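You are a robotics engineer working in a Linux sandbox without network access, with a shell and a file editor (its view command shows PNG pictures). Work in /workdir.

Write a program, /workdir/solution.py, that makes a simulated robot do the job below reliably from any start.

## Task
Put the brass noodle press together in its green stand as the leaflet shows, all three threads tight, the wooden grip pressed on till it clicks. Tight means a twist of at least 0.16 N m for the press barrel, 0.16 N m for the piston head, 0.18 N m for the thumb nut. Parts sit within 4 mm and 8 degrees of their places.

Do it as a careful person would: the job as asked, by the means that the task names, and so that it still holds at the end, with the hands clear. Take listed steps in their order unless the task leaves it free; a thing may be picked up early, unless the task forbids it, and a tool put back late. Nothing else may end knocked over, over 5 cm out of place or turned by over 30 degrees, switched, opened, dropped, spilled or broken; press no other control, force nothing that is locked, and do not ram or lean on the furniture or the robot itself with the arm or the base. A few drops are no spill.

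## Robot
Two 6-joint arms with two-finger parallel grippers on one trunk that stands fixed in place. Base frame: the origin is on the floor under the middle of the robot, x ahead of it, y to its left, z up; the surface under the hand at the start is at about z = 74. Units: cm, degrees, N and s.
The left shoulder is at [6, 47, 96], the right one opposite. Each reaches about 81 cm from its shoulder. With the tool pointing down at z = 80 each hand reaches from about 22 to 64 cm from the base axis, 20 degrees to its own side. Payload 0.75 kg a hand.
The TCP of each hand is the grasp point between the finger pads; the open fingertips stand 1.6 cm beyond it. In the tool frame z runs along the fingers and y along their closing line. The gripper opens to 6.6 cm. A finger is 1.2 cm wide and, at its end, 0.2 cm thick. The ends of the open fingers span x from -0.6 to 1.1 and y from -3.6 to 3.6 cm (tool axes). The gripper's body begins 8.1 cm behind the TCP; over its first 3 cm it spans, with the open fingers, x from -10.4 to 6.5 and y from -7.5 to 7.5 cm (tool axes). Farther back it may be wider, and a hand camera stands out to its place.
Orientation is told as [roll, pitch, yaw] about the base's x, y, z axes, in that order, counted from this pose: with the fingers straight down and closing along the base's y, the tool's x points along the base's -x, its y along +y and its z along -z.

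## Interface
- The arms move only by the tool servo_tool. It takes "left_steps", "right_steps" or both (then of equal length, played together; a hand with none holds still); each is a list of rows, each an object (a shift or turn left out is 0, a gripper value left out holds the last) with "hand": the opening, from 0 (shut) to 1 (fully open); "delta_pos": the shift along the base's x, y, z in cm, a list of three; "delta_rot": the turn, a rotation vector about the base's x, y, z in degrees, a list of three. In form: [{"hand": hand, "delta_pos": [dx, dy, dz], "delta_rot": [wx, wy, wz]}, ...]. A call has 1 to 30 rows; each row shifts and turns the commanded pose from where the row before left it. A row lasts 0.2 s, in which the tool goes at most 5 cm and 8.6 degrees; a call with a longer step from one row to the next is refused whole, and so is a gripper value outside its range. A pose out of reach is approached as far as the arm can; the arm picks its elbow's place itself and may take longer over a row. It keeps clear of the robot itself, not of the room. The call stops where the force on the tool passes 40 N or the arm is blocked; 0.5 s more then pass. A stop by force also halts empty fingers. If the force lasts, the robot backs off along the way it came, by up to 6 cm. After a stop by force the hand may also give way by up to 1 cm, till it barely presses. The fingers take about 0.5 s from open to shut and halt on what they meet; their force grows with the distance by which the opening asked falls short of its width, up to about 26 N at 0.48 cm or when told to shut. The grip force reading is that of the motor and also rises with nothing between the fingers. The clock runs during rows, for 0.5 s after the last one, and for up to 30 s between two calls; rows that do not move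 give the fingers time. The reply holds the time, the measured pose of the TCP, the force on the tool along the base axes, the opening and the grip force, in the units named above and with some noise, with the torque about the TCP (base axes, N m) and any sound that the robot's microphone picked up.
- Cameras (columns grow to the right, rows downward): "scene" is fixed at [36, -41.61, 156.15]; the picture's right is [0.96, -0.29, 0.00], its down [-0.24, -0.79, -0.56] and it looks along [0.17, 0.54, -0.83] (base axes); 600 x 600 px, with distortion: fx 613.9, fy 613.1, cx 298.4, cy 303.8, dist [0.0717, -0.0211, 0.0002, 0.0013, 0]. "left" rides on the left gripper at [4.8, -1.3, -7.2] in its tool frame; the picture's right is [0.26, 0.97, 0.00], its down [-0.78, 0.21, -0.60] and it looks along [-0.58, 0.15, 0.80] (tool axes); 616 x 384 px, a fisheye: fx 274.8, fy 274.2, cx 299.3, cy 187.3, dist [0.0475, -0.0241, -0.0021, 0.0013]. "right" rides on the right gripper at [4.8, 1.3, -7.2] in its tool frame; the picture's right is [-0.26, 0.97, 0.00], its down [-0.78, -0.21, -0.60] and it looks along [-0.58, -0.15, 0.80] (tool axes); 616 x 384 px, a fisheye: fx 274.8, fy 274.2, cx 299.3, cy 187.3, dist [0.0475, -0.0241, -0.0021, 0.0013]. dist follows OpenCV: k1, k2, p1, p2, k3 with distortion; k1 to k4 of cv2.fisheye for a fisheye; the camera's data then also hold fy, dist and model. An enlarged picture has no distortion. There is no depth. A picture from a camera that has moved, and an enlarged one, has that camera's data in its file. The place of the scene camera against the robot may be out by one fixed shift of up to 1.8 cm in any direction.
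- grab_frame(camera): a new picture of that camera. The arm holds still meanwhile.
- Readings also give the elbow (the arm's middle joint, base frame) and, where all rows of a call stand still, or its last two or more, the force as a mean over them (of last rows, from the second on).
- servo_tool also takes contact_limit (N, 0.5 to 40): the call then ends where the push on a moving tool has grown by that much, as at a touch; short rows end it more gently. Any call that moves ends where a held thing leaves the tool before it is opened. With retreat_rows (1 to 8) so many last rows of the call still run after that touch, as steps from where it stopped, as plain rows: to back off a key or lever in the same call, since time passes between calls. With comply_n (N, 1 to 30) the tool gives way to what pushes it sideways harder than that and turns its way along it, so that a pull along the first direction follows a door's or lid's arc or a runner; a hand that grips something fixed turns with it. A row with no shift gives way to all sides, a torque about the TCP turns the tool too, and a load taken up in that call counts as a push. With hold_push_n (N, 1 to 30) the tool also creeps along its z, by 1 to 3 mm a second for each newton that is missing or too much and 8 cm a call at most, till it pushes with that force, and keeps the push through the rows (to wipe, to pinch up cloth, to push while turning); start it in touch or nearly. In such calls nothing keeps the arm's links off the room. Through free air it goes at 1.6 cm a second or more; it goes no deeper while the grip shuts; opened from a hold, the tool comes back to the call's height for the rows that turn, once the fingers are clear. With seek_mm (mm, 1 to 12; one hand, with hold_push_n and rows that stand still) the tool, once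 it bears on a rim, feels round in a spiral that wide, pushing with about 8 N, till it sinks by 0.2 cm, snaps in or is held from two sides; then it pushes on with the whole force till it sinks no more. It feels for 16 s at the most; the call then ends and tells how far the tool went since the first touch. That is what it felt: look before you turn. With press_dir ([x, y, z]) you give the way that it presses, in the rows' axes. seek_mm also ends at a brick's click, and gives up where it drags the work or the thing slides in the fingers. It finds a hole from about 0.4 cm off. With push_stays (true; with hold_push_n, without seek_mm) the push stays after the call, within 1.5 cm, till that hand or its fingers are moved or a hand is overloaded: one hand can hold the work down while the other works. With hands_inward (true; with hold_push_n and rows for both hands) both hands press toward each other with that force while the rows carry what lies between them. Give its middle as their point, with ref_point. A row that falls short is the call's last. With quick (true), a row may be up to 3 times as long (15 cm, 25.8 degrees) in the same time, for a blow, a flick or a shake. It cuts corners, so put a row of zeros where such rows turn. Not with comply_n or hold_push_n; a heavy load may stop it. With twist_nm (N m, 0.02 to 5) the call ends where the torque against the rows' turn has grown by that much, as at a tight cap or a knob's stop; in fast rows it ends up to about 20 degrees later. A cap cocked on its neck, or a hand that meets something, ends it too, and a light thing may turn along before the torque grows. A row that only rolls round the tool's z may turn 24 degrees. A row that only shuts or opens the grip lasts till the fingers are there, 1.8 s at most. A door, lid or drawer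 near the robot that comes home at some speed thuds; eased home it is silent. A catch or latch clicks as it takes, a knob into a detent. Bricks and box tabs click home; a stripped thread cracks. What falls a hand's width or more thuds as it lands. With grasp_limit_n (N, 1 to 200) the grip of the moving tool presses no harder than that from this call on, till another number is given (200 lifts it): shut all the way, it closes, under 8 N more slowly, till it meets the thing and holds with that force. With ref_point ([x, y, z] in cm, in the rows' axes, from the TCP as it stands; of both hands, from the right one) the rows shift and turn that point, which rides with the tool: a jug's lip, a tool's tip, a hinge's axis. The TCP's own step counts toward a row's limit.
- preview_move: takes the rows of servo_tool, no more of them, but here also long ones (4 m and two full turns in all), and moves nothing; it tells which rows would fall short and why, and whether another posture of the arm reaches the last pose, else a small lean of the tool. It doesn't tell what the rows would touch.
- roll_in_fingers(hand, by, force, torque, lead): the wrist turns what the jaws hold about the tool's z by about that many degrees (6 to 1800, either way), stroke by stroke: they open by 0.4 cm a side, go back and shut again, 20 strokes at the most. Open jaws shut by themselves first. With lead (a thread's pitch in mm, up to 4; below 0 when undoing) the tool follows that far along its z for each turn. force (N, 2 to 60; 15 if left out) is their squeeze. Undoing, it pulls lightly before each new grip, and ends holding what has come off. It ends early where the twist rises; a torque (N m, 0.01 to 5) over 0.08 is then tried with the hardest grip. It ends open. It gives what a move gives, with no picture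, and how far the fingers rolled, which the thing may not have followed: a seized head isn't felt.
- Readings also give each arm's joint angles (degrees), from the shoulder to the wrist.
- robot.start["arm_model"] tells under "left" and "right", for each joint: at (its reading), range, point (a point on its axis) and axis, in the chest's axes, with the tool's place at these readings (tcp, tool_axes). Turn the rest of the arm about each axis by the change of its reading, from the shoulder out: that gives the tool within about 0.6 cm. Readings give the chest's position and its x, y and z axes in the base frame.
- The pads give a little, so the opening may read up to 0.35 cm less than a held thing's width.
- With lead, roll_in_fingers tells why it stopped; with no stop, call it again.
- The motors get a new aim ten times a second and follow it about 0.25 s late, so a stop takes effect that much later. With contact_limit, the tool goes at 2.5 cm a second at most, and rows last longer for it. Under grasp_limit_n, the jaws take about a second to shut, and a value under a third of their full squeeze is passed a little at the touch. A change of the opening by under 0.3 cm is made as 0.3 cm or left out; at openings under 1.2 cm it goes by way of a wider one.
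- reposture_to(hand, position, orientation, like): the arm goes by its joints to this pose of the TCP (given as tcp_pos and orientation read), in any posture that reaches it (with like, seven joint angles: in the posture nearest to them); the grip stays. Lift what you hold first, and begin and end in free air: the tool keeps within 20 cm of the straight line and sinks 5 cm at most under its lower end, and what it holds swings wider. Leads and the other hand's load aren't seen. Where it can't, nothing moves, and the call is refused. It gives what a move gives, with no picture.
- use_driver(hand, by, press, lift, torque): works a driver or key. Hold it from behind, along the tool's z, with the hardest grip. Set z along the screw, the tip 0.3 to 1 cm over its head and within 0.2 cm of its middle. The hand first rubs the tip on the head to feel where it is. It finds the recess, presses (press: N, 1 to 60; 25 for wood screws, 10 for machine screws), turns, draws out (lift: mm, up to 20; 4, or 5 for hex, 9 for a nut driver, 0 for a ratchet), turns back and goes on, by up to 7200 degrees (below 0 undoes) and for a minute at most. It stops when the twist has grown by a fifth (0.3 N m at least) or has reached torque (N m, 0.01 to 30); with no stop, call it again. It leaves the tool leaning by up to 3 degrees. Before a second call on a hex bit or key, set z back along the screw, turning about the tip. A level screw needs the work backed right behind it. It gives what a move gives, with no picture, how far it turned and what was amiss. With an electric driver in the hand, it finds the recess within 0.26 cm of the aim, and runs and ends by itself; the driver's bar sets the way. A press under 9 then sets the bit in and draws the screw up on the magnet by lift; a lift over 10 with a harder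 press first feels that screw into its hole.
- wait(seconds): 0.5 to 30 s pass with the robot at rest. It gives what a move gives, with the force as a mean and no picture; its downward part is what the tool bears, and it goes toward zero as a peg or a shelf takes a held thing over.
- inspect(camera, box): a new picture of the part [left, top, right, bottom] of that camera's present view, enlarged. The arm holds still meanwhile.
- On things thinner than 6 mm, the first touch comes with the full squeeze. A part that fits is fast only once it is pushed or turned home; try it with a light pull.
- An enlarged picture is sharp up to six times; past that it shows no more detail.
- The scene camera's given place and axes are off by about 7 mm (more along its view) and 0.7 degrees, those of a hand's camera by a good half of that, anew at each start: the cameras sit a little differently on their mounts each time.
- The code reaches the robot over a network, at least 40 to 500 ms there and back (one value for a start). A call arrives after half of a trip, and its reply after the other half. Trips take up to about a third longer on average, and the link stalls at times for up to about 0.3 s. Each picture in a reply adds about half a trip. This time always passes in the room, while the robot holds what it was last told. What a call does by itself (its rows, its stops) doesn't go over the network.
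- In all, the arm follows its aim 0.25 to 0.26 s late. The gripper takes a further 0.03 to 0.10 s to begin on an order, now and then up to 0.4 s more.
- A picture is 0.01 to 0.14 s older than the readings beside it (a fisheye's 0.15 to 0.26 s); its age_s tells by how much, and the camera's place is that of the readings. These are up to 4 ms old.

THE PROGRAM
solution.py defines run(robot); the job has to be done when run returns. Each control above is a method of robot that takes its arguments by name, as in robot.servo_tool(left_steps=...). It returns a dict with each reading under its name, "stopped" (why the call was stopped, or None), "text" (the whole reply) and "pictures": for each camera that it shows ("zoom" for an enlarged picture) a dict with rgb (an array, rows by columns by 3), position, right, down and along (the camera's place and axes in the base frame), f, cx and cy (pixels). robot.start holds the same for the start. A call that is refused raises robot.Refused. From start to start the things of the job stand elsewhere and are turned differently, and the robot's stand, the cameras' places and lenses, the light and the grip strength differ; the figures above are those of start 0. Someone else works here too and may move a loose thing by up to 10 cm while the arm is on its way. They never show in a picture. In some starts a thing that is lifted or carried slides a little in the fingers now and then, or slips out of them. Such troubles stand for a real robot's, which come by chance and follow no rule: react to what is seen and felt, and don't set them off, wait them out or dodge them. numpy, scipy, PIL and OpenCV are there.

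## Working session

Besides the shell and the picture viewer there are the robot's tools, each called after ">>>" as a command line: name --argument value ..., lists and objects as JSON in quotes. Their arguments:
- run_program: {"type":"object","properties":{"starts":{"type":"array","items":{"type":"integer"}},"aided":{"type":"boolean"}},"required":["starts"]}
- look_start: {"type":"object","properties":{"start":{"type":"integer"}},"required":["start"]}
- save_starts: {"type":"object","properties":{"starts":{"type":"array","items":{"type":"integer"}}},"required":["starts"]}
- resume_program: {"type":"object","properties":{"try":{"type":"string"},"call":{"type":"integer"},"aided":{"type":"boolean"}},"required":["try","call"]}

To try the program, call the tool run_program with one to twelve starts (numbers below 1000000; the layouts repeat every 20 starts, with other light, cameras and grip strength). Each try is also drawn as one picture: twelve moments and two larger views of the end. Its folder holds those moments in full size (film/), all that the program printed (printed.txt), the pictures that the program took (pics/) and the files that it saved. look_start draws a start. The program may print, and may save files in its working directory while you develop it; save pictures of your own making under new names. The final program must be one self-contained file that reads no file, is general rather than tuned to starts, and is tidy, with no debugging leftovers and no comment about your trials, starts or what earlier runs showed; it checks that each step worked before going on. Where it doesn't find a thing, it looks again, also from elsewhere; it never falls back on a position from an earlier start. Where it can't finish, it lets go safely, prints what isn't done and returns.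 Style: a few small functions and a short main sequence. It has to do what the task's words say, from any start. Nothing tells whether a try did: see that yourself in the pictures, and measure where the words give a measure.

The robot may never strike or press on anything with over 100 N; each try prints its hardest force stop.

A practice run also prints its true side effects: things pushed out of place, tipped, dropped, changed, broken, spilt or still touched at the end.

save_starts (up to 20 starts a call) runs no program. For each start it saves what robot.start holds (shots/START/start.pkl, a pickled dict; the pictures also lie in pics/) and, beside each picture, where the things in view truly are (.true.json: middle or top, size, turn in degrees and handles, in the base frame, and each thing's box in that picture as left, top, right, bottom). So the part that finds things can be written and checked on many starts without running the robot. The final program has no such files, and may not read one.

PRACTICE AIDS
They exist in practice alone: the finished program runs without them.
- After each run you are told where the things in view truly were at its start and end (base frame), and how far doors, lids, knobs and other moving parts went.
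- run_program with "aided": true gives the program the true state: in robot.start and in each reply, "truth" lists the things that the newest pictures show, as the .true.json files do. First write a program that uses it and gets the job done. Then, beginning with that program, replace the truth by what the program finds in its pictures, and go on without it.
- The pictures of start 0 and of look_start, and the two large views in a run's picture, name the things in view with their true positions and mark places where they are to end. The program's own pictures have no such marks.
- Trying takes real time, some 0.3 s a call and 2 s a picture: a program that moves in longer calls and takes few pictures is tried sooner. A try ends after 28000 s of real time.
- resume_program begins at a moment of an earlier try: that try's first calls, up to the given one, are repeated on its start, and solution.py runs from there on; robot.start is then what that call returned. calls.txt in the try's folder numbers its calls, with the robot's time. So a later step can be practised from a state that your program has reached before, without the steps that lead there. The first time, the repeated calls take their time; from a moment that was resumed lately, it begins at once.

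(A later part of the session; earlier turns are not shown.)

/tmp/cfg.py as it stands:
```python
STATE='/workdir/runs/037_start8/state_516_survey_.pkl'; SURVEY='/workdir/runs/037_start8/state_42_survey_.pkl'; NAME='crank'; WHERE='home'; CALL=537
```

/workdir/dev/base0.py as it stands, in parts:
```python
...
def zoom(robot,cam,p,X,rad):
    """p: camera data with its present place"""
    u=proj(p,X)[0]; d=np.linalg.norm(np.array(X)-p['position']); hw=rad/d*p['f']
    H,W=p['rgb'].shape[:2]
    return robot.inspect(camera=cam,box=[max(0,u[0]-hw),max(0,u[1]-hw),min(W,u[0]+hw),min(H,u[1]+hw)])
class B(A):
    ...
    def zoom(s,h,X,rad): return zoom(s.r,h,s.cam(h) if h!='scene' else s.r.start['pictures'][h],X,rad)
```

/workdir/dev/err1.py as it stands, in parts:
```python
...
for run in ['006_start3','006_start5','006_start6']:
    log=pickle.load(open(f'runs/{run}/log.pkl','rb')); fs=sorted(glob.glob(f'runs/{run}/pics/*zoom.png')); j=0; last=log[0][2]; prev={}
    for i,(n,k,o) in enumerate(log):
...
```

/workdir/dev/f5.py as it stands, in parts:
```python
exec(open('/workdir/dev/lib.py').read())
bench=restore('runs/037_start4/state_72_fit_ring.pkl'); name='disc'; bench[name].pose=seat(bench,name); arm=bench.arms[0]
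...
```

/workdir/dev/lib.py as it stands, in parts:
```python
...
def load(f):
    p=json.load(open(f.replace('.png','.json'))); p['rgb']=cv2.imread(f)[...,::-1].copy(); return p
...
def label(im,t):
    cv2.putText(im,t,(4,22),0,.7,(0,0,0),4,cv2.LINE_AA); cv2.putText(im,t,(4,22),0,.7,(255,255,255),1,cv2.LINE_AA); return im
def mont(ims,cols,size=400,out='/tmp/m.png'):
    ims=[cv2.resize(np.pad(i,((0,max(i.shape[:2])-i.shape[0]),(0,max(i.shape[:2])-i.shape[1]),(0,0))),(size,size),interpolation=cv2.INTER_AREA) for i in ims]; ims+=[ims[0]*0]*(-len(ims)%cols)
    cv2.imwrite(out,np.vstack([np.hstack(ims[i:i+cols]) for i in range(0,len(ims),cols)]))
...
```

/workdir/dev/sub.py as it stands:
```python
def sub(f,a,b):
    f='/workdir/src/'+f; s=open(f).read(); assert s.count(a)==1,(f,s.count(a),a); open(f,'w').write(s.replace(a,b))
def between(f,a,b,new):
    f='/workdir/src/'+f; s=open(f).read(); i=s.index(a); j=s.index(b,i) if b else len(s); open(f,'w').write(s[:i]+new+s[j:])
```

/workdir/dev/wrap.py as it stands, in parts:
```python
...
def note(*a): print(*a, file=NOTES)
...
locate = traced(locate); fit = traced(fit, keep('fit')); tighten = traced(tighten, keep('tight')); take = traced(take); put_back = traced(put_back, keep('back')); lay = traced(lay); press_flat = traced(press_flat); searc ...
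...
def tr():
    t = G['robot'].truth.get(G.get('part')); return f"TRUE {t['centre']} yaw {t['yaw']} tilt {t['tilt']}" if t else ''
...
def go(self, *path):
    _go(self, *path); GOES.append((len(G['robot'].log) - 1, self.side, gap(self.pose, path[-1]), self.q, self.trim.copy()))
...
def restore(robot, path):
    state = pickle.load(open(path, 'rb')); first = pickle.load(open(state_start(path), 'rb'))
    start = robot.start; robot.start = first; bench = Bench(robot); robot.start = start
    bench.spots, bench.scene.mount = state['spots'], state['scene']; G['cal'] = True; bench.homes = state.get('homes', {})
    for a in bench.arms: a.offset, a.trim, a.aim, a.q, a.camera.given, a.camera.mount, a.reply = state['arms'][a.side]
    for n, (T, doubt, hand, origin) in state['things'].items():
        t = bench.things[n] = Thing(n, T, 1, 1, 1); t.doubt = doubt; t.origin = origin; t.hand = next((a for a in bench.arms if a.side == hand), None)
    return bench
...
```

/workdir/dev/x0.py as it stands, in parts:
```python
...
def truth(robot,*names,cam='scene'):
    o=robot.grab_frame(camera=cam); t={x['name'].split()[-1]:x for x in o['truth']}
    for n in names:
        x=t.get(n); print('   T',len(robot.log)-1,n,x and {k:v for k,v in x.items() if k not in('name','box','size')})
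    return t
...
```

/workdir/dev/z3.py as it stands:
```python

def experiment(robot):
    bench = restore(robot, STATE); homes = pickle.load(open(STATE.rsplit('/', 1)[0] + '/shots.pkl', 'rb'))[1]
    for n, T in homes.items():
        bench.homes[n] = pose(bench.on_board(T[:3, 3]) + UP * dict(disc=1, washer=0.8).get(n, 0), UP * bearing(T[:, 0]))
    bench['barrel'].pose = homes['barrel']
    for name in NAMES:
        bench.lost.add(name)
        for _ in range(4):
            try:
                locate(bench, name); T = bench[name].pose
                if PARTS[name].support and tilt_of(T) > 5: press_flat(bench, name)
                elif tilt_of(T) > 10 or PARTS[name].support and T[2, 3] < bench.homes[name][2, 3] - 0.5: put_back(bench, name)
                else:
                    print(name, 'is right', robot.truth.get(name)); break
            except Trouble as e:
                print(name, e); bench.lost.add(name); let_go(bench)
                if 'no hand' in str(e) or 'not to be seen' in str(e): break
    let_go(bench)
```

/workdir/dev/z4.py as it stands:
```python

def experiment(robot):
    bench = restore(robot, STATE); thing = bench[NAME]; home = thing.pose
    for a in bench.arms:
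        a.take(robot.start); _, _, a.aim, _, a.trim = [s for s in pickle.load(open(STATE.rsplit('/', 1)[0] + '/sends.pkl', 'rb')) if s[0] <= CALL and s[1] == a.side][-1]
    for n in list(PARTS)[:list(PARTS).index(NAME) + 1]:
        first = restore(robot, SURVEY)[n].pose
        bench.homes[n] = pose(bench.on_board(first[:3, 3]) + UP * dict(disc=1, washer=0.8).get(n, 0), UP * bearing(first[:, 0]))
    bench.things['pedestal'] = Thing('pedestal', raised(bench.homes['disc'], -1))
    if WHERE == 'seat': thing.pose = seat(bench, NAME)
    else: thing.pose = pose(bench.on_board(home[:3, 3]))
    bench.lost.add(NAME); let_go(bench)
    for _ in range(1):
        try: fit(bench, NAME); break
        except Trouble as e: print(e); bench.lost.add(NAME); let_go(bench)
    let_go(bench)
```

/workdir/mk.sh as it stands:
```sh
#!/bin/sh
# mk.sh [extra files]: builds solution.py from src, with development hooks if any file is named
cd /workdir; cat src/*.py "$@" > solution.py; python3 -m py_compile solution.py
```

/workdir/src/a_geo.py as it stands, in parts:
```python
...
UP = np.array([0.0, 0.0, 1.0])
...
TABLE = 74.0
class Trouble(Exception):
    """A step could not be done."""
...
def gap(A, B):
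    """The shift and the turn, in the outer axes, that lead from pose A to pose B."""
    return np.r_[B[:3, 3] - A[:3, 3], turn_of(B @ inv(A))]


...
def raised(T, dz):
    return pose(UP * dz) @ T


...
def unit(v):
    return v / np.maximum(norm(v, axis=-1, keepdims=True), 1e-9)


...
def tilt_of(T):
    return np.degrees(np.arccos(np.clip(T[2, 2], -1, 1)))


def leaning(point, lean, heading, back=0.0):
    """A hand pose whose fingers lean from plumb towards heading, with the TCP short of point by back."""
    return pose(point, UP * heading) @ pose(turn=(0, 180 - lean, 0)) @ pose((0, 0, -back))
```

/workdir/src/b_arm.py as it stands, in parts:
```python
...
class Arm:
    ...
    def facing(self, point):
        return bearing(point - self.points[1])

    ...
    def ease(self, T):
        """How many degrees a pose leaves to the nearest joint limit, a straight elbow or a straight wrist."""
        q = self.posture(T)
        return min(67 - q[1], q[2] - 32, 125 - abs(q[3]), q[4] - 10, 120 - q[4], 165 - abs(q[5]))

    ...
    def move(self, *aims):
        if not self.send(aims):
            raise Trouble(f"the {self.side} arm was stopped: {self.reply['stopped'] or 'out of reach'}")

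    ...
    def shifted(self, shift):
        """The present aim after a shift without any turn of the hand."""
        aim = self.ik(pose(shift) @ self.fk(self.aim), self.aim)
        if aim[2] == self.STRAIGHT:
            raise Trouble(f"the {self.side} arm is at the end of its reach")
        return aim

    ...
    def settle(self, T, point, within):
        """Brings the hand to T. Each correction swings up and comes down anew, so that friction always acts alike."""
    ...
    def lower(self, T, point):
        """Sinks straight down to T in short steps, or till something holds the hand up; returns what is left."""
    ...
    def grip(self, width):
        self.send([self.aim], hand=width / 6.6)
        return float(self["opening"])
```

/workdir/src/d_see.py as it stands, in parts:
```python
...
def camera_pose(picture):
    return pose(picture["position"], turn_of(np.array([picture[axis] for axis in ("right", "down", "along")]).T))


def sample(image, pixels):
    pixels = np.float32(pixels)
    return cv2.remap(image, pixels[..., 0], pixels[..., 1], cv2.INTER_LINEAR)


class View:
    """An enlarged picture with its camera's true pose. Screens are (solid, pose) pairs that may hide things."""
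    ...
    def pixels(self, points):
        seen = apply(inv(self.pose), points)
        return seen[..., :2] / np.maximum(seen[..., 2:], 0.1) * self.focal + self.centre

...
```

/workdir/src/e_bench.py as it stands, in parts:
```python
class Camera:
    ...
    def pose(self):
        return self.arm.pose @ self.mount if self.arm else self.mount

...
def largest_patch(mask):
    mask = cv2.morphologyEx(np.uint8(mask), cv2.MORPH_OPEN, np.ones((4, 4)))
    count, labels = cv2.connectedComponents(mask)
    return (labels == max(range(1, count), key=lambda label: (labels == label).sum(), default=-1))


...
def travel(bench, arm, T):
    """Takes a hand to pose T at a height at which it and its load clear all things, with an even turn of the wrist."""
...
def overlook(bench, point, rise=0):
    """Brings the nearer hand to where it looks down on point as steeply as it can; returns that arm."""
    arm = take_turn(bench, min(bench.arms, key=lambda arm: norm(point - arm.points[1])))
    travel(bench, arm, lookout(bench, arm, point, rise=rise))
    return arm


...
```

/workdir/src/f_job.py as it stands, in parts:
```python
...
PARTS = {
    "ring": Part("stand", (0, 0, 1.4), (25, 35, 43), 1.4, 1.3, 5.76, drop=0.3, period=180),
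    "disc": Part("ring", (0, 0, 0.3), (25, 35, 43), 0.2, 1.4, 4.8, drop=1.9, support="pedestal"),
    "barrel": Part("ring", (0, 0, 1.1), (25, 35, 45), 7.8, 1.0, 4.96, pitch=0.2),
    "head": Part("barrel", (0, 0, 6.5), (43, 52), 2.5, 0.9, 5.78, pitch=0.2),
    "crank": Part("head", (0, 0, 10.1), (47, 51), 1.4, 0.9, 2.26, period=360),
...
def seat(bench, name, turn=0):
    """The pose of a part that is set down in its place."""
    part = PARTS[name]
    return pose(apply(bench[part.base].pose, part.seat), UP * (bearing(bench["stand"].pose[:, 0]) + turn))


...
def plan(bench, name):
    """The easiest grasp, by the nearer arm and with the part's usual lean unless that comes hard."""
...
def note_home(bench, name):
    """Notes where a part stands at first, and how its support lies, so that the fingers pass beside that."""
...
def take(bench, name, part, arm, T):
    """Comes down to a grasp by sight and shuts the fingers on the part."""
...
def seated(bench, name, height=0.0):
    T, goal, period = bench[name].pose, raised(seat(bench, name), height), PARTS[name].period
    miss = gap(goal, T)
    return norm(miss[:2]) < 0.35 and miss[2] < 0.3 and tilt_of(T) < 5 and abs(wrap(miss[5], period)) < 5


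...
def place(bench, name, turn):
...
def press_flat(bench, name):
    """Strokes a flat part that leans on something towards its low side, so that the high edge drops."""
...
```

```bash
cd /workdir; cut -c1-220 runs/045_start1/notes.txt | head -80; echo "STATE='/workdir/runs/037_start8/state_516_survey_.pkl'; SURVEY='/workdir/runs/037_start8/state_42_survey_.pkl'; NAME='crank'; WHERE='home'; CALL=537" > /tmp/cfg.py; ./mk.sh dev/wrap.py /tmp/cfg.py dev/z4.py; sed -n 268,286p runs/037_start8/notes.txt | cut -c1-200
```

```text
locate ['', 'washer'] call 0 t=362.4
search_round ['', 'washer'] call 0 t=362.4
   search True [ 47.21 -24.94  75.95] tilt 40 dir -91 TRUE [47.5, -24.8, 75.7] yaw -89.0 tilt 40
  look 7 right washer  True m=0.69 moved [-0.   -0.09  0.04  0.01  0.04  0.71] sd [0.03 0.04 0.08] ERR [ 0.06 -0.09  0.38  0.   40.02 40.  ]
press_flat ['', 'washer'] call 7 t=None
    grip right calls 9-9 0 -> 0.0 TRUE [47.5, -24.8, 75.7] yaw -89.0 tilt 40
    settle right calls 11-13 miss [ 0.01 -0.09  0.05] rot [-0.44  0.48 -0.35]
    lower right calls 14-19 miss [-0.08  0.11 -0.7 ] F [-2.8 -1.5  9.2]
    grip right calls 22-22 6.6 -> 6.57 TRUE [48.0, -24.9, 75.7] yaw -113.0 tilt 38
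locate ['', 'washer'] call 22 t=413.6
search_round ['', 'washer'] call 22 t=413.6
   search True [ 47.72 -24.99  75.86] tilt 38 dir -91 TRUE [48.0, -24.9, 75.7] yaw -113.0 tilt 38
  look 29 right washer  True m=0.71 moved [-0.01 -0.12  0.03 -0.06  0.05  0.72] sd [0.03 0.04 0.08] ERR [ 0.06 -0.07  0.27  0.   38.43 38.  ]
press_flat ['', 'washer'] call 29 t=None
    grip right calls 31-31 0 -> 0.0 TRUE [48.0, -24.9, 75.7] yaw -113.0 tilt 38
    settle right calls 33-35 miss [ 0.08  0.03 -0.02] rot [ 0.07  0.08 -0.77]
    lower right calls 36-40 miss [ 0.05  0.16 -0.77] F [-5.7 -3.2  5.2]
    grip right calls 43-43 6.6 -> 6.57 TRUE [48.2, -25.0, 75.6] yaw -116.0 tilt 36
locate ['', 'washer'] call 43 t=461.6
search_round ['', 'washer'] call 43 t=461.6
   search True [ 47.96 -25.04  75.87] tilt 36 dir -92 TRUE [48.2, -25.0, 75.6] yaw -116.0 tilt 36
  look 50 right washer  True m=0.69 moved [-0.01 -0.16  0.01 -0.07  0.05  0.61] sd [0.03 0.04 0.08] ERR [ 0.09 -0.05  0.36  0.   36.34 36.  ]
press_flat ['', 'washer'] call 50 t=None
    grip right calls 52-52 0 -> 0.0 TRUE [48.2, -25.0, 75.6] yaw -116.0 tilt 36
    settle right calls 54-56 miss [-0.05 -0.04  0.02] rot [-0.15  0.52 -0.58]
    lower right calls 57-62 miss [-0.35  0.15 -0.82] F [2.8 1.3 4.8]
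    grip right calls 65-65 6.6 -> 6.59 TRUE [48.6, -25.1, 75.6] yaw -120.0 tilt 32
locate ['', 'washer'] call 65 t=512.0
search_round ['', 'washer'] call 65 t=512.0
   search True [ 48.26 -25.17  75.89] tilt 32 dir -91 TRUE [48.6, -25.1, 75.6] yaw -120.0 tilt 32
  look 72 right washer  True m=0.66 moved [ 0.07 -0.13 -0.08 -0.05  0.02  0.41] sd [0.02 0.04 0.09] ERR [ 0.08 -0.05  0.3   0.   32.27 32.  ]
press_flat ['', 'washer'] call 72 t=None
    grip right calls 74-74 0 -> 0.0 TRUE [48.6, -25.1, 75.6] yaw -120.0 tilt 32
    settle right calls 76-78 miss [0.   0.04 0.08] rot [-0.25  0.48 -0.52]
    lower right calls 79-83 miss [-0.15  0.12 -0.84] F [2.  0.9 5.4]
    grip right calls 86-86 6.6 -> 6.57 TRUE [48.8, -25.2, 75.5] yaw -120.0 tilt 30
let_go [''] call 86 t=561.3
    grip left calls 87-87 6.6 -> 6.61 TRUE [48.8, -25.2, 75.5] yaw -120.0 tilt 30
    grip right calls 89-89 6.6 -> 6.57 TRUE [48.8, -25.2, 75.5] yaw -120.0 tilt 30
   >> 473 servo_tool stopped in row 4 (left hand): the torque grew by the amount asked; the commanded pose is now the measured one
    stroke 473 head left from -68 asked 15 0.42 hand 5 STOP | head -1 barrel -1 ring -1 | tilt 0 [51.2, 3.8, 89.2] miss [ 0.04 -0.06  0.2 ] grip 33.2
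   ladder done
    stroke 477 head left from 2 asked 15 - hand 14  | head 3 barrel 3 ring 3 | tilt 0 [51.2, 3.9, 89.2] miss [ 0.02 -0.07 -0.1 ] grip 32.9
    stroke 481 head left from 2 asked 15 - hand 15  | head 0 barrel 0 ring 0 | tilt 0 [51.2, 4.0, 89.2] miss [-0.08 -0.13 -0.02] grip 33.4
    stroke 485 head left from 2 asked 15 - hand 14  | head 0 barrel 0 ring 0 | tilt 1 [51.1, 4.0, 89.2] miss [-0.14 -0.1   0.02] grip 33.6
  look 488 left head  True m=0.60 moved [-0.04 -0.09  0.05  0.01  0.05 -0.  ] sd [0.02 0.01 0.01] ERR [0.04 0.04 0.05 0.   0.49 0.  ]
fit ['', 'crank'] call 488 t=None
locate ['', 'crank'] call 488 t=None
survey ['', '', False] call 488 t=None
   found crank None
survey ['', '', True] call 497 t=None
   found crank (array([ 47.2 , -13.31,  74.73]), -78)
  look 519 right crank  True m=0.63 moved [-0.    0.02  0.3   0.14  0.   -0.14] sd [0.01 0.02 0.05] ERR [-0.    0.02  0.13  0.11  0.3   0.  ]
pick ['', 'crank'] call 519 t=None
plan ['', 'crank'] call 519 t=None
   plan right heading 94 turn 0
    grip right calls 520-520 4.46 -> 4.51 TRUE [47.2, -13.3, 76.7] yaw -78.0 tilt 0
  look 522 right crank  True m=0.68 moved [-0.06  0.04  0.02 -0.18 -0.14 -0.17] sd [0.02 0.01 0.01] ERR [-0.07  0.06  0.15 -0.06  0.49  0.  ]
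```

```bash
cd /workdir; python3 - <<'EOF'
import pickle,numpy as np
L=pickle.load(open('runs/045_start1/log.pkl','rb'))
for i in list(range(13,22))+list(range(35,43))+list(range(78,86)):
    r=L[i][2]; t={x['name'].split()[-1]:x for x in r.get('truth',[])}
    print(i,L[i][0],r.get('right_tcp_pos'),r.get('right_orientation'),r.get('right_force'),r.get('stopped'),[ (t[n]['centre'],t[n]['tilt']) for n in ('washer',) if n in t])
EOF
ls runs/045_start1/pics | head -30
```

```text
13 servo_tool [47.52, -24.42, 79.04] [-2.8, -3.3, 31.9] [1.3, 1.3, 3.8] None [([47.5, -24.8, 75.7], 40)]
14 servo_tool [47.47, -24.48, 78.45] [-2.8, -3.3, 32.0] [1.7, 1.0, 3.1] None [([47.5, -24.8, 75.7], 40)]
15 servo_tool [47.5, -24.49, 77.64] [-2.8, -3.3, 32.0] [0.9, 2.7, 4.4] None [([47.5, -24.8, 75.7], 40)]
16 servo_tool [47.53, -24.52, 77.18] [-2.9, -3.4, 32.0] [0.0, -0.5, 7.3] None [([47.5, -24.8, 75.7], 40)]
17 servo_tool [47.52, -24.53, 77.11] [-2.9, -3.5, 32.1] [-1.7, -0.3, 13.4] None [([47.6, -24.8, 75.7], 40)]
18 servo_tool [47.61, -24.51, 77.08] [-2.9, -3.7, 32.1] [-5.3, -2.7, 17.9] None [([47.6, -24.8, 75.7], 39)]
19 servo_tool [47.57, -24.57, 77.11] [-3.0, -3.5, 32.1] [-2.8, -1.5, 9.2] None [([47.6, -24.9, 75.7], 39)]
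20 servo_tool [47.89, -25.54, 76.45] [-2.8, -4.6, 32.1] [3.2, 4.2, 15.0] None [([48.0, -24.9, 75.7], 38)]
21 servo_tool [48.01, -25.52, 80.44] [-3.0, -4.6, 32.1] [0.5, -0.4, -6.3] None [([48.0, -24.9, 75.7], 38)]
35 servo_tool [47.98, -24.61, 79.0] [-3.1, -2.7, 31.9] [2.0, 0.7, 3.3] None [([48.0, -24.9, 75.7], 38)]
36 servo_tool [47.92, -24.64, 78.17] [-3.1, -2.4, 32.0] [-0.5, -0.1, 3.5] None [([48.0, -24.9, 75.7], 38)]
37 servo_tool [47.95, -24.66, 77.46] [-3.1, -2.4, 32.0] [-2.2, -1.2, 3.2] None [([48.0, -24.9, 75.7], 38)]
38 servo_tool [47.95, -24.71, 77.06] [-3.1, -2.3, 32.0] [-6.5, -2.8, 8.3] None [([48.0, -24.9, 75.6], 38)]
39 servo_tool [48.01, -24.71, 77.01] [-3.2, -2.4, 32.0] [-9.1, -4.7, 15.6] None [([48.1, -24.9, 75.6], 39)]
40 servo_tool [48.0, -24.71, 77.05] [-3.1, -2.3, 32.0] [-5.7, -3.2, 5.2] None [([48.1, -24.9, 75.6], 38)]
41 servo_tool [48.12, -24.79, 76.98] [-2.8, -4.0, 32.6] [-2.4, 3.9, 20.9] None [([48.2, -24.9, 75.6], 38)]
42 servo_tool [48.46, -25.05, 81.24] [-3.2, -4.1, 32.3] [-1.4, 0.5, -4.9] None [([48.2, -25.0, 75.6], 36)]
78 servo_tool [48.67, -24.81, 78.83] [-3.0, -3.2, 31.1] [2.0, 2.0, 2.4] None [([48.6, -25.1, 75.6], 32)]
79 servo_tool [48.72, -24.81, 78.21] [-3.0, -3.3, 31.2] [1.7, 1.6, 2.6] None [([48.6, -25.1, 75.6], 32)]
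80 servo_tool [48.71, -24.83, 77.47] [-3.0, -3.3, 31.2] [1.6, 0.4, 3.8] None [([48.6, -25.1, 75.6], 32)]
81 servo_tool [48.71, -24.86, 77.08] [-3.0, -3.4, 31.3] [-3.1, -1.2, 7.2] None [([48.7, -25.1, 75.6], 32)]
82 servo_tool [48.78, -24.86, 77.04] [-3.1, -3.6, 31.2] [-3.4, -2.1, 14.3] None [([48.7, -25.1, 75.6], 32)]
83 servo_tool [48.78, -24.85, 77.07] [-3.1, -3.6, 31.1] [2.0, 0.9, 5.4] None [([48.7, -25.1, 75.6], 32)]
84 servo_tool [48.84, -24.97, 76.99] [-2.8, -5.4, 31.8] [1.4, 6.0, 18.9] None [([48.8, -25.1, 75.5], 30)]
85 servo_tool [49.14, -25.2, 81.14] [-3.1, -5.5, 31.6] [-1.3, -0.4, -4.9] None [([48.8, -25.2, 75.5], 30)]
218_zoom.json
218_zoom.png
220_zoom.json
220_zoom.png
223_zoom.json
223_zoom.png
226_zoom.json
226_zoom.png
244_zoom.json
244_zoom.png
248_zoom.json
248_zoom.png
250_zoom.json
250_zoom.png
267_zoom.json
267_zoom.png
271_zoom.json
271_zoom.png
273_zoom.json
273_zoom.png
291_zoom.json
291_zoom.png
294_zoom.json
294_zoom.png
297_zoom.json
297_zoom.png
```

```bash
cd /workdir; cat > dev/z5.py <<'EOF'

def experiment(robot):
    bench = restore(robot, STATE); name = 'disc'; G['part'] = name
    for a in bench.arms:
        a.take(robot.start); _, _, a.aim, _, a.trim = [s for s in pickle.load(open(STATE.rsplit('/', 1)[0] + '/sends.pkl', 'rb')) if s[0] <= CALL and s[1] == a.side][-1]
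    bench[name].pose = seat(bench, name); bench.lost.add(name); locate(bench, name)
    thing = bench[name]; arm, uphill = overlook(bench, thing.middle), -unit(thing.pose[:3, 2] * (1, 1, 0))
    arm.grip(0)
    for off, press, length, rise in ((0.8, 0.25, 3, 0.2), (0, 0.5, 4, 0.2), (-1, 0.2, 4, 0)):
        point = thing.middle + off * uphill + 0.3 * off * UP
        T = leaning(point, 24, arm.facing(point), 1.8)
        travel(bench, arm, raised(T, 3))
        arm.settle(raised(T, 1.5), point + 1.5 * UP, 0.12)
        arm.lower(raised(T, -1.2), point - 1.2 * UP)
        arm.move(arm.shifted(-press * UP))
        for k in range(4):
            arm.move(*[arm.shifted(share * (length * uphill + rise * UP) / 4) for share in (0.33, 0.67, 1)]); note(arm.pose[:3, 3], arm['force'], tr(), robot.truth.get('ring', {}).get('centre'))
        arm.go(raised(arm.pose, 4)); note('after', tr())
        if norm(np.array(robot.truth['disc']['centre'][:2]) - (51.2, 4.2)) > 1: break
    arm.grip(6.6); bench.lost.add(name); locate(bench, name)
EOF
echo "STATE='/workdir/runs/037_start4/state_72_fit_ring.pkl'; CALL=111" > /tmp/cfg.py; ./mk.sh dev/wrap.py /tmp/cfg.py dev/z5.py
```

```text
(no output)
```

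>>> resume_program --try "037_start4" --call 111 --aided true

```text
start 4: the program ran to its end; ended at 348 s after 59 calls; force stops 0; side effects: none; picture: runs/046_start4/film.png
truly, at the start (base frame, cm): lugged ring middle [48.1, 20.0, 75.6], turned -80.0 degrees; noodle disc middle [48.1, 31.0, 76.0], turned -90.0 degrees; press crank middle [47.1, -13.2, 76.7], turned -78.0 degrees; steel washer middle [47.1, -24.0, 75.8], turned -90.0 degrees; press barrel middle [61.1, 24.0, 79.1], turned -105.0 degrees; piston head middle [62.1, -13.0, 81.3], turned -90.0 degrees; thumb nut middle [55.1, -24.0, 75.8], turned -90.0 degrees; crank grip middle [63.1, -24.0, 77.1], turned -90.0 degrees; press stand middle [51.1, 4.0, 75.9], turned -90.0 degrees; press board middle [57.1, 4.0, 74.9], turned -90.0 degrees
truly, at the end (base frame, cm): lugged ring middle [51.1, 4.1, 77.0], turned -92.0 degrees; noodle disc middle [51.4, 4.3, 77.3], turned -54.0 degrees; press crank middle [47.1, -13.2, 76.7], turned -78.0 degrees; steel washer middle [47.1, -24.0, 75.8], turned -90.0 degrees; press barrel middle [61.1, 24.0, 79.1], turned -105.0 degrees; piston head middle [62.1, -13.0, 81.3], turned -90.0 degrees; thumb nut middle [55.1, -24.0, 75.8], turned -90.0 degrees; crank grip middle [63.1, -24.0, 77.1], turned -90.0 degrees; press stand middle [51.1, 4.0, 75.9], turned -90.0 degrees; press board middle [57.1, 4.0, 74.9], turned -90.0 degrees; noodle press leaflet middle [84.8, -1.0, 87.3], turned -90.0 degrees
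calls 60 real 221
```

```bash
cd /workdir; cut -c1-220 runs/046_start4/notes.txt | head -80
```

```text
locate ['', 'disc'] call 0 t=207.6
search_round ['', 'disc'] call 0 t=207.6
   search True [50.82  3.86 77.2 ] tilt 17 dir -125 TRUE [51.2, 4.2, 77.3] yaw -51.0 tilt 17
  look 7 left disc  True m=0.76 moved [ 0.02 -0.01 -0.1  -0.09 -0.26 -1.24] sd [0.01 0.03 0.04] ERR [ 0.05  0.02  0.04  0.   17.29 17.  ]
    grip left calls 9-9 0 -> 0.0 TRUE [51.2, 4.2, 77.3] yaw -51.0 tilt 17
    settle left calls 11-13 miss [ 0.03  0.04 -0.12] rot [-0.03 -0.02  0.59]
    lower left calls 14-17 miss [-0.14  0.09 -1.57] F [ 0.4 -2.3  3.7]
[50.91  4.91 79.35] [ 1.9 -3.9  2.8] TRUE [51.3, 4.2, 77.3] yaw -51.0 tilt 16 [51.1, 4.0, 77.0]
[50.93  4.95 79.33] [  6.9 -11.6   3.1] TRUE [51.3, 4.3, 77.3] yaw -52.0 tilt 16 [51.1, 4.0, 77.0]
[50.96  4.99 79.35] [  6.8 -13.4   3. ] TRUE [51.3, 4.3, 77.3] yaw -52.0 tilt 16 [51.1, 4.1, 77.0]
[51.    5.07 79.34] [ 0.7 -9.7  3.1] TRUE [51.3, 4.3, 77.3] yaw -52.0 tilt 16 [51.1, 4.1, 77.0]
after TRUE [51.3, 4.3, 77.3] yaw -52.0 tilt 16
    settle left calls 25-27 miss [ 0.02  0.08 -0.05] rot [0.48 0.06 0.18]
    lower left calls 28-31 miss [-0.16  0.23 -1.54] F [-1.8  0.5  1.9]
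[50.46  4.15 79.05] [ 4.7 -9.2  5.8] TRUE [51.4, 4.3, 77.3] yaw -52.0 tilt 17 [51.2, 4.1, 77.0]
[50.44  4.17 79.06] [  5.2 -13.1   3.4] TRUE [51.4, 4.3, 77.3] yaw -52.0 tilt 17 [51.2, 4.1, 77.0]
[50.47  4.26 79.07] [  4.5 -14.4   3.8] TRUE [51.4, 4.3, 77.3] yaw -52.0 tilt 17 [51.2, 4.1, 77.0]
[50.6   4.44 79.13] [  0.2 -12.    4.8] TRUE [51.4, 4.3, 77.3] yaw -52.0 tilt 17 [51.2, 4.1, 77.0]
after TRUE [51.4, 4.3, 77.3] yaw -53.0 tilt 17
    settle left calls 39-41 miss [ 0.04 -0.03 -0.05] rot [0.47 0.06 0.05]
    lower left calls 42-45 miss [-0.1   0.19 -1.57] F [-0.7 -0.2  2.6]
[49.78  3.42 78.77] [ 3.3 -8.2  3.3] TRUE [51.4, 4.3, 77.3] yaw -53.0 tilt 17 [51.1, 4.1, 77.0]
[49.78  3.44 78.76] [  3.5 -10.7   2.8] TRUE [51.4, 4.3, 77.3] yaw -53.0 tilt 17 [51.2, 4.1, 77.0]
[49.91  3.7  78.85] [  3.3 -11.4   2.4] TRUE [51.4, 4.3, 77.3] yaw -53.0 tilt 17 [51.2, 4.1, 77.0]
[50.1   3.93 78.9 ] [  2.9 -13.1   3.3] TRUE [51.4, 4.3, 77.3] yaw -54.0 tilt 17 [51.2, 4.1, 77.0]
after TRUE [51.4, 4.3, 77.3] yaw -54.0 tilt 17
    grip left calls 52-52 6.6 -> 6.55 TRUE [51.4, 4.3, 77.3] yaw -54.0 tilt 17
locate ['', 'disc'] call 52 t=320.4
search_round ['', 'disc'] call 52 t=320.4
   search True [51.04  3.94 77.16] tilt 16 dir -132 TRUE [51.4, 4.3, 77.3] yaw -54.0 tilt 17
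  look 59 left disc  True m=0.75 moved [-0.02 -0.   -0.07  0.03 -0.4  -1.2 ] sd [0.02 0.01 0.04] ERR [ 0.03  0.01  0.05  0.   16.79 17.  ]
```

```bash
cd /workdir; cat > /tmp/e1.py <<'EOF'
exec(open('/workdir/dev/sub.py').read())
between('f_job.py', 'def press_flat(', '# ---------------------------------------------------------------- threads', '''def push_flat(bench, name):
    """Pushes a flat part that leans on its support off it, by its high edge."""
    thing = bench[name]
    arm, downhill = overlook(bench, thing.middle), unit(thing.pose[:3, 2] * (1, 1, 0))
    point = thing.middle - (PARTS[name].width / 2 + 0.7) * downhill + 0.3 * UP
    T = max((leaning(point, lean, arm.facing(point), 1.7) for lean in range(0, 40, 5)), key=lambda T: min(arm.ease(T), 15))
    arm.grip(0)
    travel(bench, arm, raised(T, 3))
    arm.settle(raised(T, 1.5), point + 1.5 * UP, 0.12)
    arm.lower(T, point)
    arm.go(pose(3.2 * downhill) @ arm.pose)
    arm.go(raised(arm.pose, 4))
    arm.grip(6.6)
    bench.lost.add(name)


def fit(bench, name):
    """Brings a part to its seat, unless it is there already; one that has fallen is first put right."""
    for _ in range(5):
        locate(bench, name)
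        if name not in bench.homes:
            note_home(bench, name)
        if seated(bench, name):
            return
        T, flat = bench[name].pose, PARTS[name].support
        fallen = tilt_of(T) > 8 or flat and T[2, 3] < bench.homes[name][2, 3] - 0.5
        if not fallen:
            arm, T, turn = plan(bench, name)
            take(bench, name, PARTS[name], arm, T)
            return place(bench, name, turn)
        if norm(gap(T, seat(bench, name))[:3]) < 2:
            raise Trouble(f"the {name} is jammed askew")
        (push_flat if flat and tilt_of(T) > 8 else put_back)(bench, name)
    raise Trouble(f"the {name} does not come to lie right")


''')
EOF
python3 /tmp/e1.py; sed -i 's/press_flat/push_flat/g' dev/wrap.py dev/z3.py; echo "STATE='/workdir/runs/039_start1/state_184_fallen_.pkl'; NAMES=['washer']" > /tmp/cfg.py; ./mk.sh dev/wrap.py /tmp/cfg.py dev/z3.py
```

```text
(no output)
```

>>> resume_program --try "039_start1" --call 184 --aided true

```text
start 1: the program ran to its end; ended at 563 s after 82 calls; force stops 0; side effects: none; picture: runs/047_start1/film.png
truly, at the start (base frame, cm): lugged ring middle [48.1, 20.0, 75.6], turned -80.0 degrees; noodle disc middle [48.1, 31.0, 76.0], turned -90.0 degrees; press crank middle [47.1, -13.2, 76.7], turned -78.0 degrees; steel washer middle [47.1, -24.0, 75.8], turned -90.0 degrees; press barrel middle [61.1, 24.0, 79.1], turned -105.0 degrees; piston head middle [62.1, -13.0, 81.3], turned -90.0 degrees; thumb nut middle [55.1, -24.0, 75.8], turned -90.0 degrees; crank grip middle [63.1, -24.0, 77.1], turned -90.0 degrees; press stand middle [51.1, 4.0, 75.9], turned -90.0 degrees; press board middle [57.1, 4.0, 74.9], turned -90.0 degrees
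truly, at the end (base frame, cm): lugged ring middle [48.1, 20.0, 75.6], turned -80.0 degrees; noodle disc middle [47.8, 34.8, 75.0], turned -90.0 degrees; press crank middle [47.5, -12.9, 76.7], turned -97.0 degrees; steel washer middle [47.1, -23.9, 75.8], turned -156.0 degrees; press barrel middle [58.4, 29.0, 77.4], turned -67.0 degrees; piston head middle [62.1, -13.0, 81.3], turned -90.0 degrees; thumb nut middle [53.0, -27.3, 75.8], turned 53.0 degrees; crank grip middle [64.3, -26.4, 76.0], turned -82.0 degrees; yellow napkin middle [52.6, 56.5, 75.6], its own corners [[56.7, 60.0, 74.1], [61.0, 49.7, 75.0], [53.3, 43.6, 74.1], [39.4, 67.2, 74.1]], 34% lying open; press stand middle [51.1, 4.0, 75.9], turned -90.0 degrees
washer is right {'name': 'steel washer', 'centre': [47.1, -23.9, 75.8], 'size': [2.2, 2.2, 0.3], 'yaw': -156.0, 'tilt': 0, 'foot_top_z': [75.7, 76.0]}
calls 83 real 294
```

```bash
cd /workdir; cut -c1-220 runs/047_start1/notes.txt | head -80; echo "STATE='/workdir/runs/037_start8/state_516_survey_.pkl'; SURVEY='/workdir/runs/037_start8/state_42_survey_.pkl'; NAME='crank'; WHERE='home'; CALL=537" > /tmp/cfg.py; ./mk.sh dev/wrap.py /tmp/cfg.py dev/z4.py; grep -n "found" runs/037_start8/notes.txt | head -20
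```

```text
locate ['', 'washer'] call 0 t=362.4
search_round ['', 'washer'] call 0 t=362.4
   search True [ 47.22 -24.94  75.95] tilt 40 dir -91 TRUE [47.5, -24.8, 75.7] yaw -89.0 tilt 40
  look 7 right washer  True m=0.70 moved [ 0.   -0.08  0.03  0.02  0.04  0.61] sd [0.03 0.04 0.08] ERR [ 0.06 -0.08  0.36  0.   40.02 40.  ]
push_flat ['', 'washer'] call 7 t=None
    grip right calls 9-9 0 -> 0.0 TRUE [47.5, -24.8, 75.7] yaw -89.0 tilt 40
    settle right calls 11-13 miss [-0.04 -0.08 -0.03] rot [-0.29  0.81 -0.85]
    lower right calls 14-17 miss [0.09 0.1  0.02] F [1.4 1.4 3.6]
    grip right calls 20-20 6.6 -> 6.57 TRUE [47.7, -25.4, 75.5] yaw -77.0 tilt 25
locate ['', 'washer'] call 20 t=409.6
search_round ['', 'washer'] call 20 t=409.6
   search True [ 47.29 -25.5   75.85] tilt 25 dir -91 TRUE [47.7, -25.4, 75.5] yaw -77.0 tilt 25
  look 27 right washer  True m=0.67 moved [ 0.1  -0.17  0.   -0.08  0.14  0.97] sd [0.03 0.02 0.08] ERR [ 0.04 -0.13  0.43  0.   25.05 25.  ]
push_flat ['', 'washer'] call 27 t=None
    grip right calls 29-29 0 -> 0.0 TRUE [47.7, -25.4, 75.5] yaw -77.0 tilt 25
    settle right calls 31-34 miss [-0.08  0.   -0.06] rot [-0.32 -0.14 -0.3 ]
    lower right calls 35-38 miss [-0.02  0.09 -0.06] F [0.9 1.9 3.9]
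    grip right calls 41-41 6.6 -> 6.57 TRUE [47.8, -25.7, 75.0] yaw -80.0 tilt 0
locate ['', 'washer'] call 41 t=458.4
search_round ['', 'washer'] call 41 t=458.4
   search True [ 47.56 -25.77  75.23] tilt 1 dir 177 TRUE [47.8, -25.7, 75.0] yaw -80.0 tilt 0
  look 48 right washer  True m=0.69 moved [-0.07 -0.11  0.01 -0.01  0.2  -0.  ] sd [0.03 0.02 0.08] ERR [ 0.04 -0.04  0.28  0.    0.58  0.  ]
put_back ['', 'washer'] call 48 t=None
take ['', 'washer', '', 'right', ''] call 48 t=None
    grip right calls 49-49 4.36 -> 4.37 TRUE [47.8, -25.7, 75.0] yaw -80.0 tilt 0
  look 51 right washer  True m=0.75 moved [ 0.04  0.02 -0.06 -0.2   0.07 -0.03] sd [0.   0.01 0.04] ERR [ 0.09 -0.02  0.21  0.    0.57  0.  ]
    settle right calls 52-54 miss [-0.01  0.04  0.07] rot [-0.39  0.84 -0.55]
  look 55 right washer  True m=0.74 moved [ 0.02 -0.01 -0.02 -0.16  0.09 -0.02] sd [0.   0.01 0.03] ERR [ 0.11 -0.03  0.2   0.    0.59  0.  ]
    settle right calls 56-55 miss [-0.01  0.04  0.04] rot [-0.49  1.   -0.55]
    lower right calls 56-61 miss [ 0.07  0.18 -0.42] F [-2.9 -0.5  5.5]
    grip right calls 62-62 0 -> 2.03 TRUE [47.8, -26.0, 75.1] yaw -57.0 tilt 1
lay ['', '', ''] call 62 t=525.4
  look 65 right washer held True m=0.59 moved [-0.33  0.01  0.03  0.12 -0.45 -0.01] sd [0.01 0.03 0.04] ERR [ 0.02 -0.18  0.2   0.    0.25  1.  ]
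    settle right calls 66-68 miss [ 0.09  0.01 -0.02] rot [-0.31  0.99 -0.49]
    lower right calls 69-75 miss [-0.03  0.06 -0.2 ] F [-5.1 -3.2  3.9]
    grip right calls 76-76 3.46 -> 3.47 TRUE [47.1, -23.9, 75.8] yaw -156.0 tilt 0
locate ['', 'washer'] call 76 t=551.0
  look 78 right washer  True m=0.68 moved [ 0.02  0.14  0.23  0.11 -0.05  0.  ] sd [0.02 0.03 0.09] ERR [0.12 0.01 0.23 0.   0.12 0.  ]
let_go [''] call 78 t=None
    grip left calls 79-79 6.6 -> 6.61 TRUE [47.1, -23.9, 75.8] yaw -156.0 tilt 0
    grip right calls 80-80 4.970000000000001 -> 4.97 TRUE [47.1, -23.9, 75.8] yaw -156.0 tilt 0
    grip right calls 82-82 6.6 -> 6.57 TRUE [47.1, -23.9, 75.8] yaw -156.0 tilt 0
20:   found ring (array([48.14, 19.86, 74.71]), -80)
21:   found disc (array([48.06, 30.9 , 75.75]), 0)
22:   found barrel (array([61.11, 23.98, 74.88]), 0)
23:   found head (array([ 62.23, -12.99,  74.89]), 0)
24:   found crank None
25:   found washer None
26:   found nut (array([76.79, 23.81, 74.87]), 0)
27:   found grip (array([ 63.66, -24.59,  74.45]), 0)
278:   found crank None
280:   found crank (array([ 47.2 , -13.31,  74.73]), -78)
```

```bash
cd /workdir; python3 - <<'EOF'
import json,glob,pickle,numpy as np
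seen=set()
for f in glob.glob('shots/0/pics/*.true.json')+glob.glob('shots/8/pics/*.true.json'):
    j=json.load(open(f)); 
    for t in (j if isinstance(j,list) else j.get('things',[])):
        if ('board' in t['name'] or 'leaflet' in t['name']) and t['name'] not in seen: seen.add(t['name']); print(t)
for r in sorted(glob.glob('runs/037*/state_42_survey_.pkl')):
    s=pickle.load(open(r,'rb'))['spots']; print(r,len(s),s.min(0),s.max(0), sorted(set(s[:,0])))
EOF
for d in runs/037*; do echo $d $(grep -m8 "found" $d/notes.txt | sed 's/array//; s/   found//' | tr -d '()[],' | awk '{printf "%s %s %s | ",$1,$2,$3}'); done; grep -h -A1 "no longer under" runs/03[5-7]*/notes.txt | head -0; for r in 035_start13 036_start2 037_start1 037_start7 033_start11; do grep -B3 -m1 "no longer under" runs/$r/notes.txt | cut -c1-200;  grep -A12 -m1 "no longer under" runs/$r/notes.txt | grep -m1 TRUE| cut -c1-200; done
```

```text
{'name': 'press board', 'centre': [57.1, 4.0, 74.9], 'size': [72.0, 31.0, 1.9], 'yaw': -90.0, 'tilt': 0, 'foot_top_z': [74.0, 75.9], 'box': [193, 162, 562, 612]}
runs/037_start0/state_42_survey_.pkl 82 [ 44.  -36.   75.5] [74.  42.  75.5] [np.float64(44.0), np.float64(50.0), np.float64(56.0), np.float64(62.0), np.float64(68.0), np.float64(74.0)]
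runs/037_start1/state_42_survey_.pkl 91 [ 38.  -30.   75.5] [74.  42.  75.5] [np.float64(38.0), np.float64(44.0), np.float64(50.0), np.float64(56.0), np.float64(62.0), np.float64(68.0), np.float64(74.0)]
runs/037_start16/state_42_survey_.pkl 91 [ 38.  -30.   75.5] [74.  42.  75.5] [np.float64(38.0), np.float64(44.0), np.float64(50.0), np.float64(56.0), np.float64(62.0), np.float64(68.0), np.float64(74.0)]
runs/037_start17/state_42_survey_.pkl 78 [ 44.  -30.   75.5] [74.  42.  75.5] [np.float64(44.0), np.float64(50.0), np.float64(56.0), np.float64(62.0), np.float64(68.0), np.float64(74.0)]
runs/037_start18/state_42_survey_.pkl 78 [ 44.  -30.   75.5] [74.  42.  75.5] [np.float64(44.0), np.float64(50.0), np.float64(56.0), np.float64(62.0), np.float64(68.0), np.float64(74.0)]
runs/037_start19/state_42_survey_.pkl 98 [ 44.  -36.   75.5] [80.  42.  75.5] [np.float64(44.0), np.float64(50.0), np.float64(56.0), np.float64(62.0), np.float64(68.0), np.float64(74.0), np.float64(80.0)]
runs/037_start3/state_42_survey_.pkl 91 [ 38.  -30.   75.5] [74.  42.  75.5] [np.float64(38.0), np.float64(44.0), np.float64(50.0), np.float64(56.0), np.float64(62.0), np.float64(68.0), np.float64(74.0)]
runs/037_start4/state_42_survey_.pkl 78 [ 44.  -30.   75.5] [74.  42.  75.5] [np.float64(44.0), np.float64(50.0), np.float64(56.0), np.float64(62.0), np.float64(68.0), np.float64(74.0)]
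runs/037_start5/state_42_survey_.pkl 91 [ 38.  -30.   75.5] [74.  42.  75.5] [np.float64(38.0), np.float64(44.0), np.float64(50.0), np.float64(56.0), np.float64(62.0), np.float64(68.0), np.float64(74.0)]
runs/037_start8/state_42_survey_.pkl 68 [ 44.  -30.   75.5] [74.  42.  75.5] [np.float64(44.0), np.float64(50.0), np.float64(56.0), np.float64(62.0), np.float64(68.0), np.float64(74.0)]
runs/037_start9/state_42_survey_.pkl 83 [ 44.  -36.   75.5] [74.  42.  75.5] [np.float64(44.0), np.float64(50.0), np.float64(56.0), np.float64(62.0), np.float64(68.0), np.float64(74.0)]
runs/037_start0 ring 48.09 20.15 | disc 48.06 31.05 | barrel 61.19 24.31 | head 62.18 -12.98 | crank 47.12 -13.16 | washer 47.23 -23.9 | nut 55.16 -24.01 | grip 63.26 -23.98 |
runs/037_start1 ring 47.99 19.82 | disc 47.84 30.87 | barrel 60.89 24.06 | head 62.34 -12.89 | crank 47.33 -13.23 | washer 47.65 -24.61 | nut 55.4 -23.77 | grip 63.74 -24.33 |
runs/037_start16 ring 48.32 20.31 | disc 48.46 31.53 | barrel 61.73 24.76 | head 62.15 -12.95 | crank 46.83 -13.41 | washer 47.19 -23.75 | nut 54.95 -24.04 | grip 63.24 -23.91 |
runs/037_start17 ring 48.14 19.87 | disc 48.04 31.11 | barrel 61.07 24.03 | head 62.15 -13.08 | crank 47.05 -12.93 | washer 47.34 -25.09 | nut 55.13 -24.06 | grip 63.46 -24.88 |
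runs/037_start18 ring 48.06 20.17 | disc 48. 31.2 | barrel 61.35 24.89 | head 62.31 -12.81 | crank 47.11 -13.41 | washer 47.42 -23.73 | nut 55.23 -23.99 | grip 63.52 -23.73 |
runs/037_start19 ring 48.04 19.84 | disc 47.83 31.22 | barrel 61.09 23.87 | head 62.32 -13.2 | crank 47.12 -12.63 | washer 47.56 -25.61 | nut 55.39 -24.36 | grip 63.79 -25.37 |
runs/037_start3 ring 48.47 19.89 | disc 48.64 31.11 | barrel 61.56 23.69 | head 61.79 -13.36 | crank 46.72 -12.89 | washer 46.69 -25.06 | nut 54.55 -24.18 | grip 62.88 -25.37 |
runs/037_start4 ring 48.28 19.69 | disc 48.19 30.98 | barrel 61.34 23.72 | head 62.11 -13.22 | crank 47. -12.98 | washer 47.13 -24.76 | nut 55.1 -24.3 | grip 63.31 -24.92 |
runs/037_start5 ring 48.14 20.25 | disc 48.13 31.33 | barrel 61.6 24.97 | head 62.12 -13.03 | crank 47.01 -13.42 | washer 47.36 -23.89 | nut 55.2 -24.01 | grip 63.32 -23.97 |
runs/037_start7 ring 48.23 20.33 | disc 48.3 31.41 | barrel 61.42 24.59 | head 62.11 -12.91 | crank 47.03 -13.11 | washer 47.15 -23.51 | nut 55.07 -23.82 | grip 63.34 -23.63 |
runs/037_start8 ring 48.14 19.86 | disc 48.06 30.9 | barrel 61.11 23.98 | head 62.23 -12.99 | crank None | washer None | nut 76.79 23.81 | grip 63.66 -24.59 |
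runs/037_start9 ring 48.21 20.48 | disc 48.24 31.77 | barrel 61.36 24.7 | head 62.18 -12.88 | crank 47.24 -12.87 | washer 47.47 -23.39 | nut 55.21 -23.91 | grip 63.57 -23.56 |
   plan right heading 88 turn 0
    grip right calls 105-105 4.46 -> 4.49 TRUE [47.1, -13.2, 76.7] yaw -78.0 tilt 0
  look 107 right crank  False m=0.03 moved [ 0.23 -0.1   0.05  0.06 -0.04  0.31] sd [0.04 0.03 0.03] ERR [-3.62  3.27  0.14  7.42  0.31  0.  ]
pick TROUBLE the crank is no longer under the hand call 107
    grip left calls 108-108 6.6 -> 6.59 TRUE [51.0, -16.6, 76.7] yaw -85.0 tilt 0
   plan left heading -68 turn 0
    grip left calls 46-46 6.6 -> 6.61 TRUE [48.1, 20.0, 75.6] yaw -80.0 tilt 0
  look 49 left ring  False m=0.03 moved [ 0.18 -0.68  0.22  0.05  0.03 -0.17] sd [0.03 0.02 0.04] ERR [-4.52  3.37  0.16  0.88  0.23  0.  ]
pick TROUBLE the ring is no longer under the hand call 49
    grip left calls 51-51 6.6 -> 6.61 TRUE [52.8, 15.9, 75.6] yaw -81.0 tilt 0
   plan left heading -23 turn 70
    grip left calls 109-109 6.6 -> 6.61 TRUE [61.1, 24.0, 79.1] yaw -105.0 tilt 0
  look 112 left barrel  False m=0.09 moved [-0.05  0.27  0.31  0.06 -0.16 -0.  ] sd [0.04 0.02 0.02] ERR [-5.2   2.64  0.19  0.    0.05  0.  ]
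pick TROUBLE the barrel is no longer under the hand call 112
    grip left calls 114-114 6.6 -> 6.61 TRUE [66.3, 21.6, 79.1] yaw -110.0 tilt 0
   plan right heading 70 turn 70
    grip right calls 489-489 4.75 -> 4.72 TRUE [55.2, -24.0, 75.8] yaw -90.0 tilt 0
  look 492 right nut  False m=0.02 moved [ 0.35 -0.02  0.16  0.   -0.01  0.  ] sd [0.03 0.05 0.05] ERR [-7.21 -5.9  -0.14  0.    0.35  0.  ]
pick TROUBLE the nut is no longer under the hand call 492
    grip left calls 493-493 6.6 -> 6.6 TRUE [63.1, -18.1, 75.8] yaw -90.0 tilt 0
   plan left heading -23 turn 70
    grip left calls 119-119 6.6 -> 6.6
  look 121 left barrel  False m=0.03 moved [ 0.01  0.11 -0.05 -0.01 -0.    0.  ] sd [0.03 0.02 0.02] ERR [-5.94  6.52 -0.    0.    0.29  0.  ]
pick TROUBLE the barrel is no longer under the hand call 121
```

```bash
cd /workdir; cat > dev/f6.py <<'EOF'
exec(open('/workdir/dev/lib.py').read())
ims=[]
for r in sorted(glob.glob('runs/03[67]_start*')):
    f=sorted(glob.glob(r+'/pics/*zoom.png'))[0]; p=load(f)
    view=View(p,camera_pose(p)); places = np.dstack(np.meshgrid(np.arange(20.0, 85), np.arange(-60.0, 61), TABLE + 1.5))
    colours = sample(view.image, view.pixels(places)); red,green,blue=np.moveaxis(colours / (colours.sum(2, keepdims=True) + 10),2,0)
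    wood=largest_patch(red-blue>0.13); im=cv2.resize(np.uint8(colours[...,::-1]),None,fx=3,fy=3)
    for c in cv2.findContours(np.uint8(wood),0,1)[0]: cv2.drawContours(im,[c*3],0,(0,255,255),1)
    box=cv2.boxPoints(cv2.minAreaRect(cv2.findNonZero(np.uint8(wood)))); cv2.drawContours(im,[np.int32(box*3)],0,(255,0,0),1)
    print(r,(box+(20,-60)).min(0),(box+(20,-60)).max(0))
    ims.append(label(im,r[5:].replace('_start',' ')))
ims+=[ims[0]*0]*(-len(ims)%10)
cv2.imwrite('/tmp/m.png',np.vstack([np.hstack(ims[i:i+10]) for i in range(0,len(ims),10)]))
EOF
python3 dev/f6.py
```

```text
runs/036_start0 [ 43. -32.] [73. 39.]
runs/036_start14 [ 42. -31.] [73. 41.]
runs/036_start15 [ 43. -31.] [73. 40.]
runs/036_start16 [ 42. -30.] [72. 42.]
runs/036_start17 [ 43.32 -30.5 ] [75.61 41.61]
runs/036_start2 [ 44. -31.] [75. 42.]
runs/036_start4 [ 43. -29.] [74. 42.]
runs/036_start7 [ 44. -29.] [74. 43.]
runs/037_start0 [ 43. -32.] [73. 39.]
runs/037_start1 [ 41. -27.] [71. 42.]
runs/037_start16 [ 42. -30.] [72. 42.]
runs/037_start17 [ 43.32 -30.5 ] [75.61 41.61]
runs/037_start18 [ 44. -29.] [74. 43.]
runs/037_start19 [ 44.48 -34.39] [77.23 40.42]
runs/037_start3 [ 42. -28.] [72. 42.]
runs/037_start4 [ 43. -29.] [74. 42.]
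runs/037_start5 [ 41. -29.] [71. 42.]
runs/037_start7 [ 44. -29.] [74. 43.]
runs/037_start8 [ 44. -30.] [75. 41.]
runs/037_start9 [ 44. -32.] [74. 38.]
```

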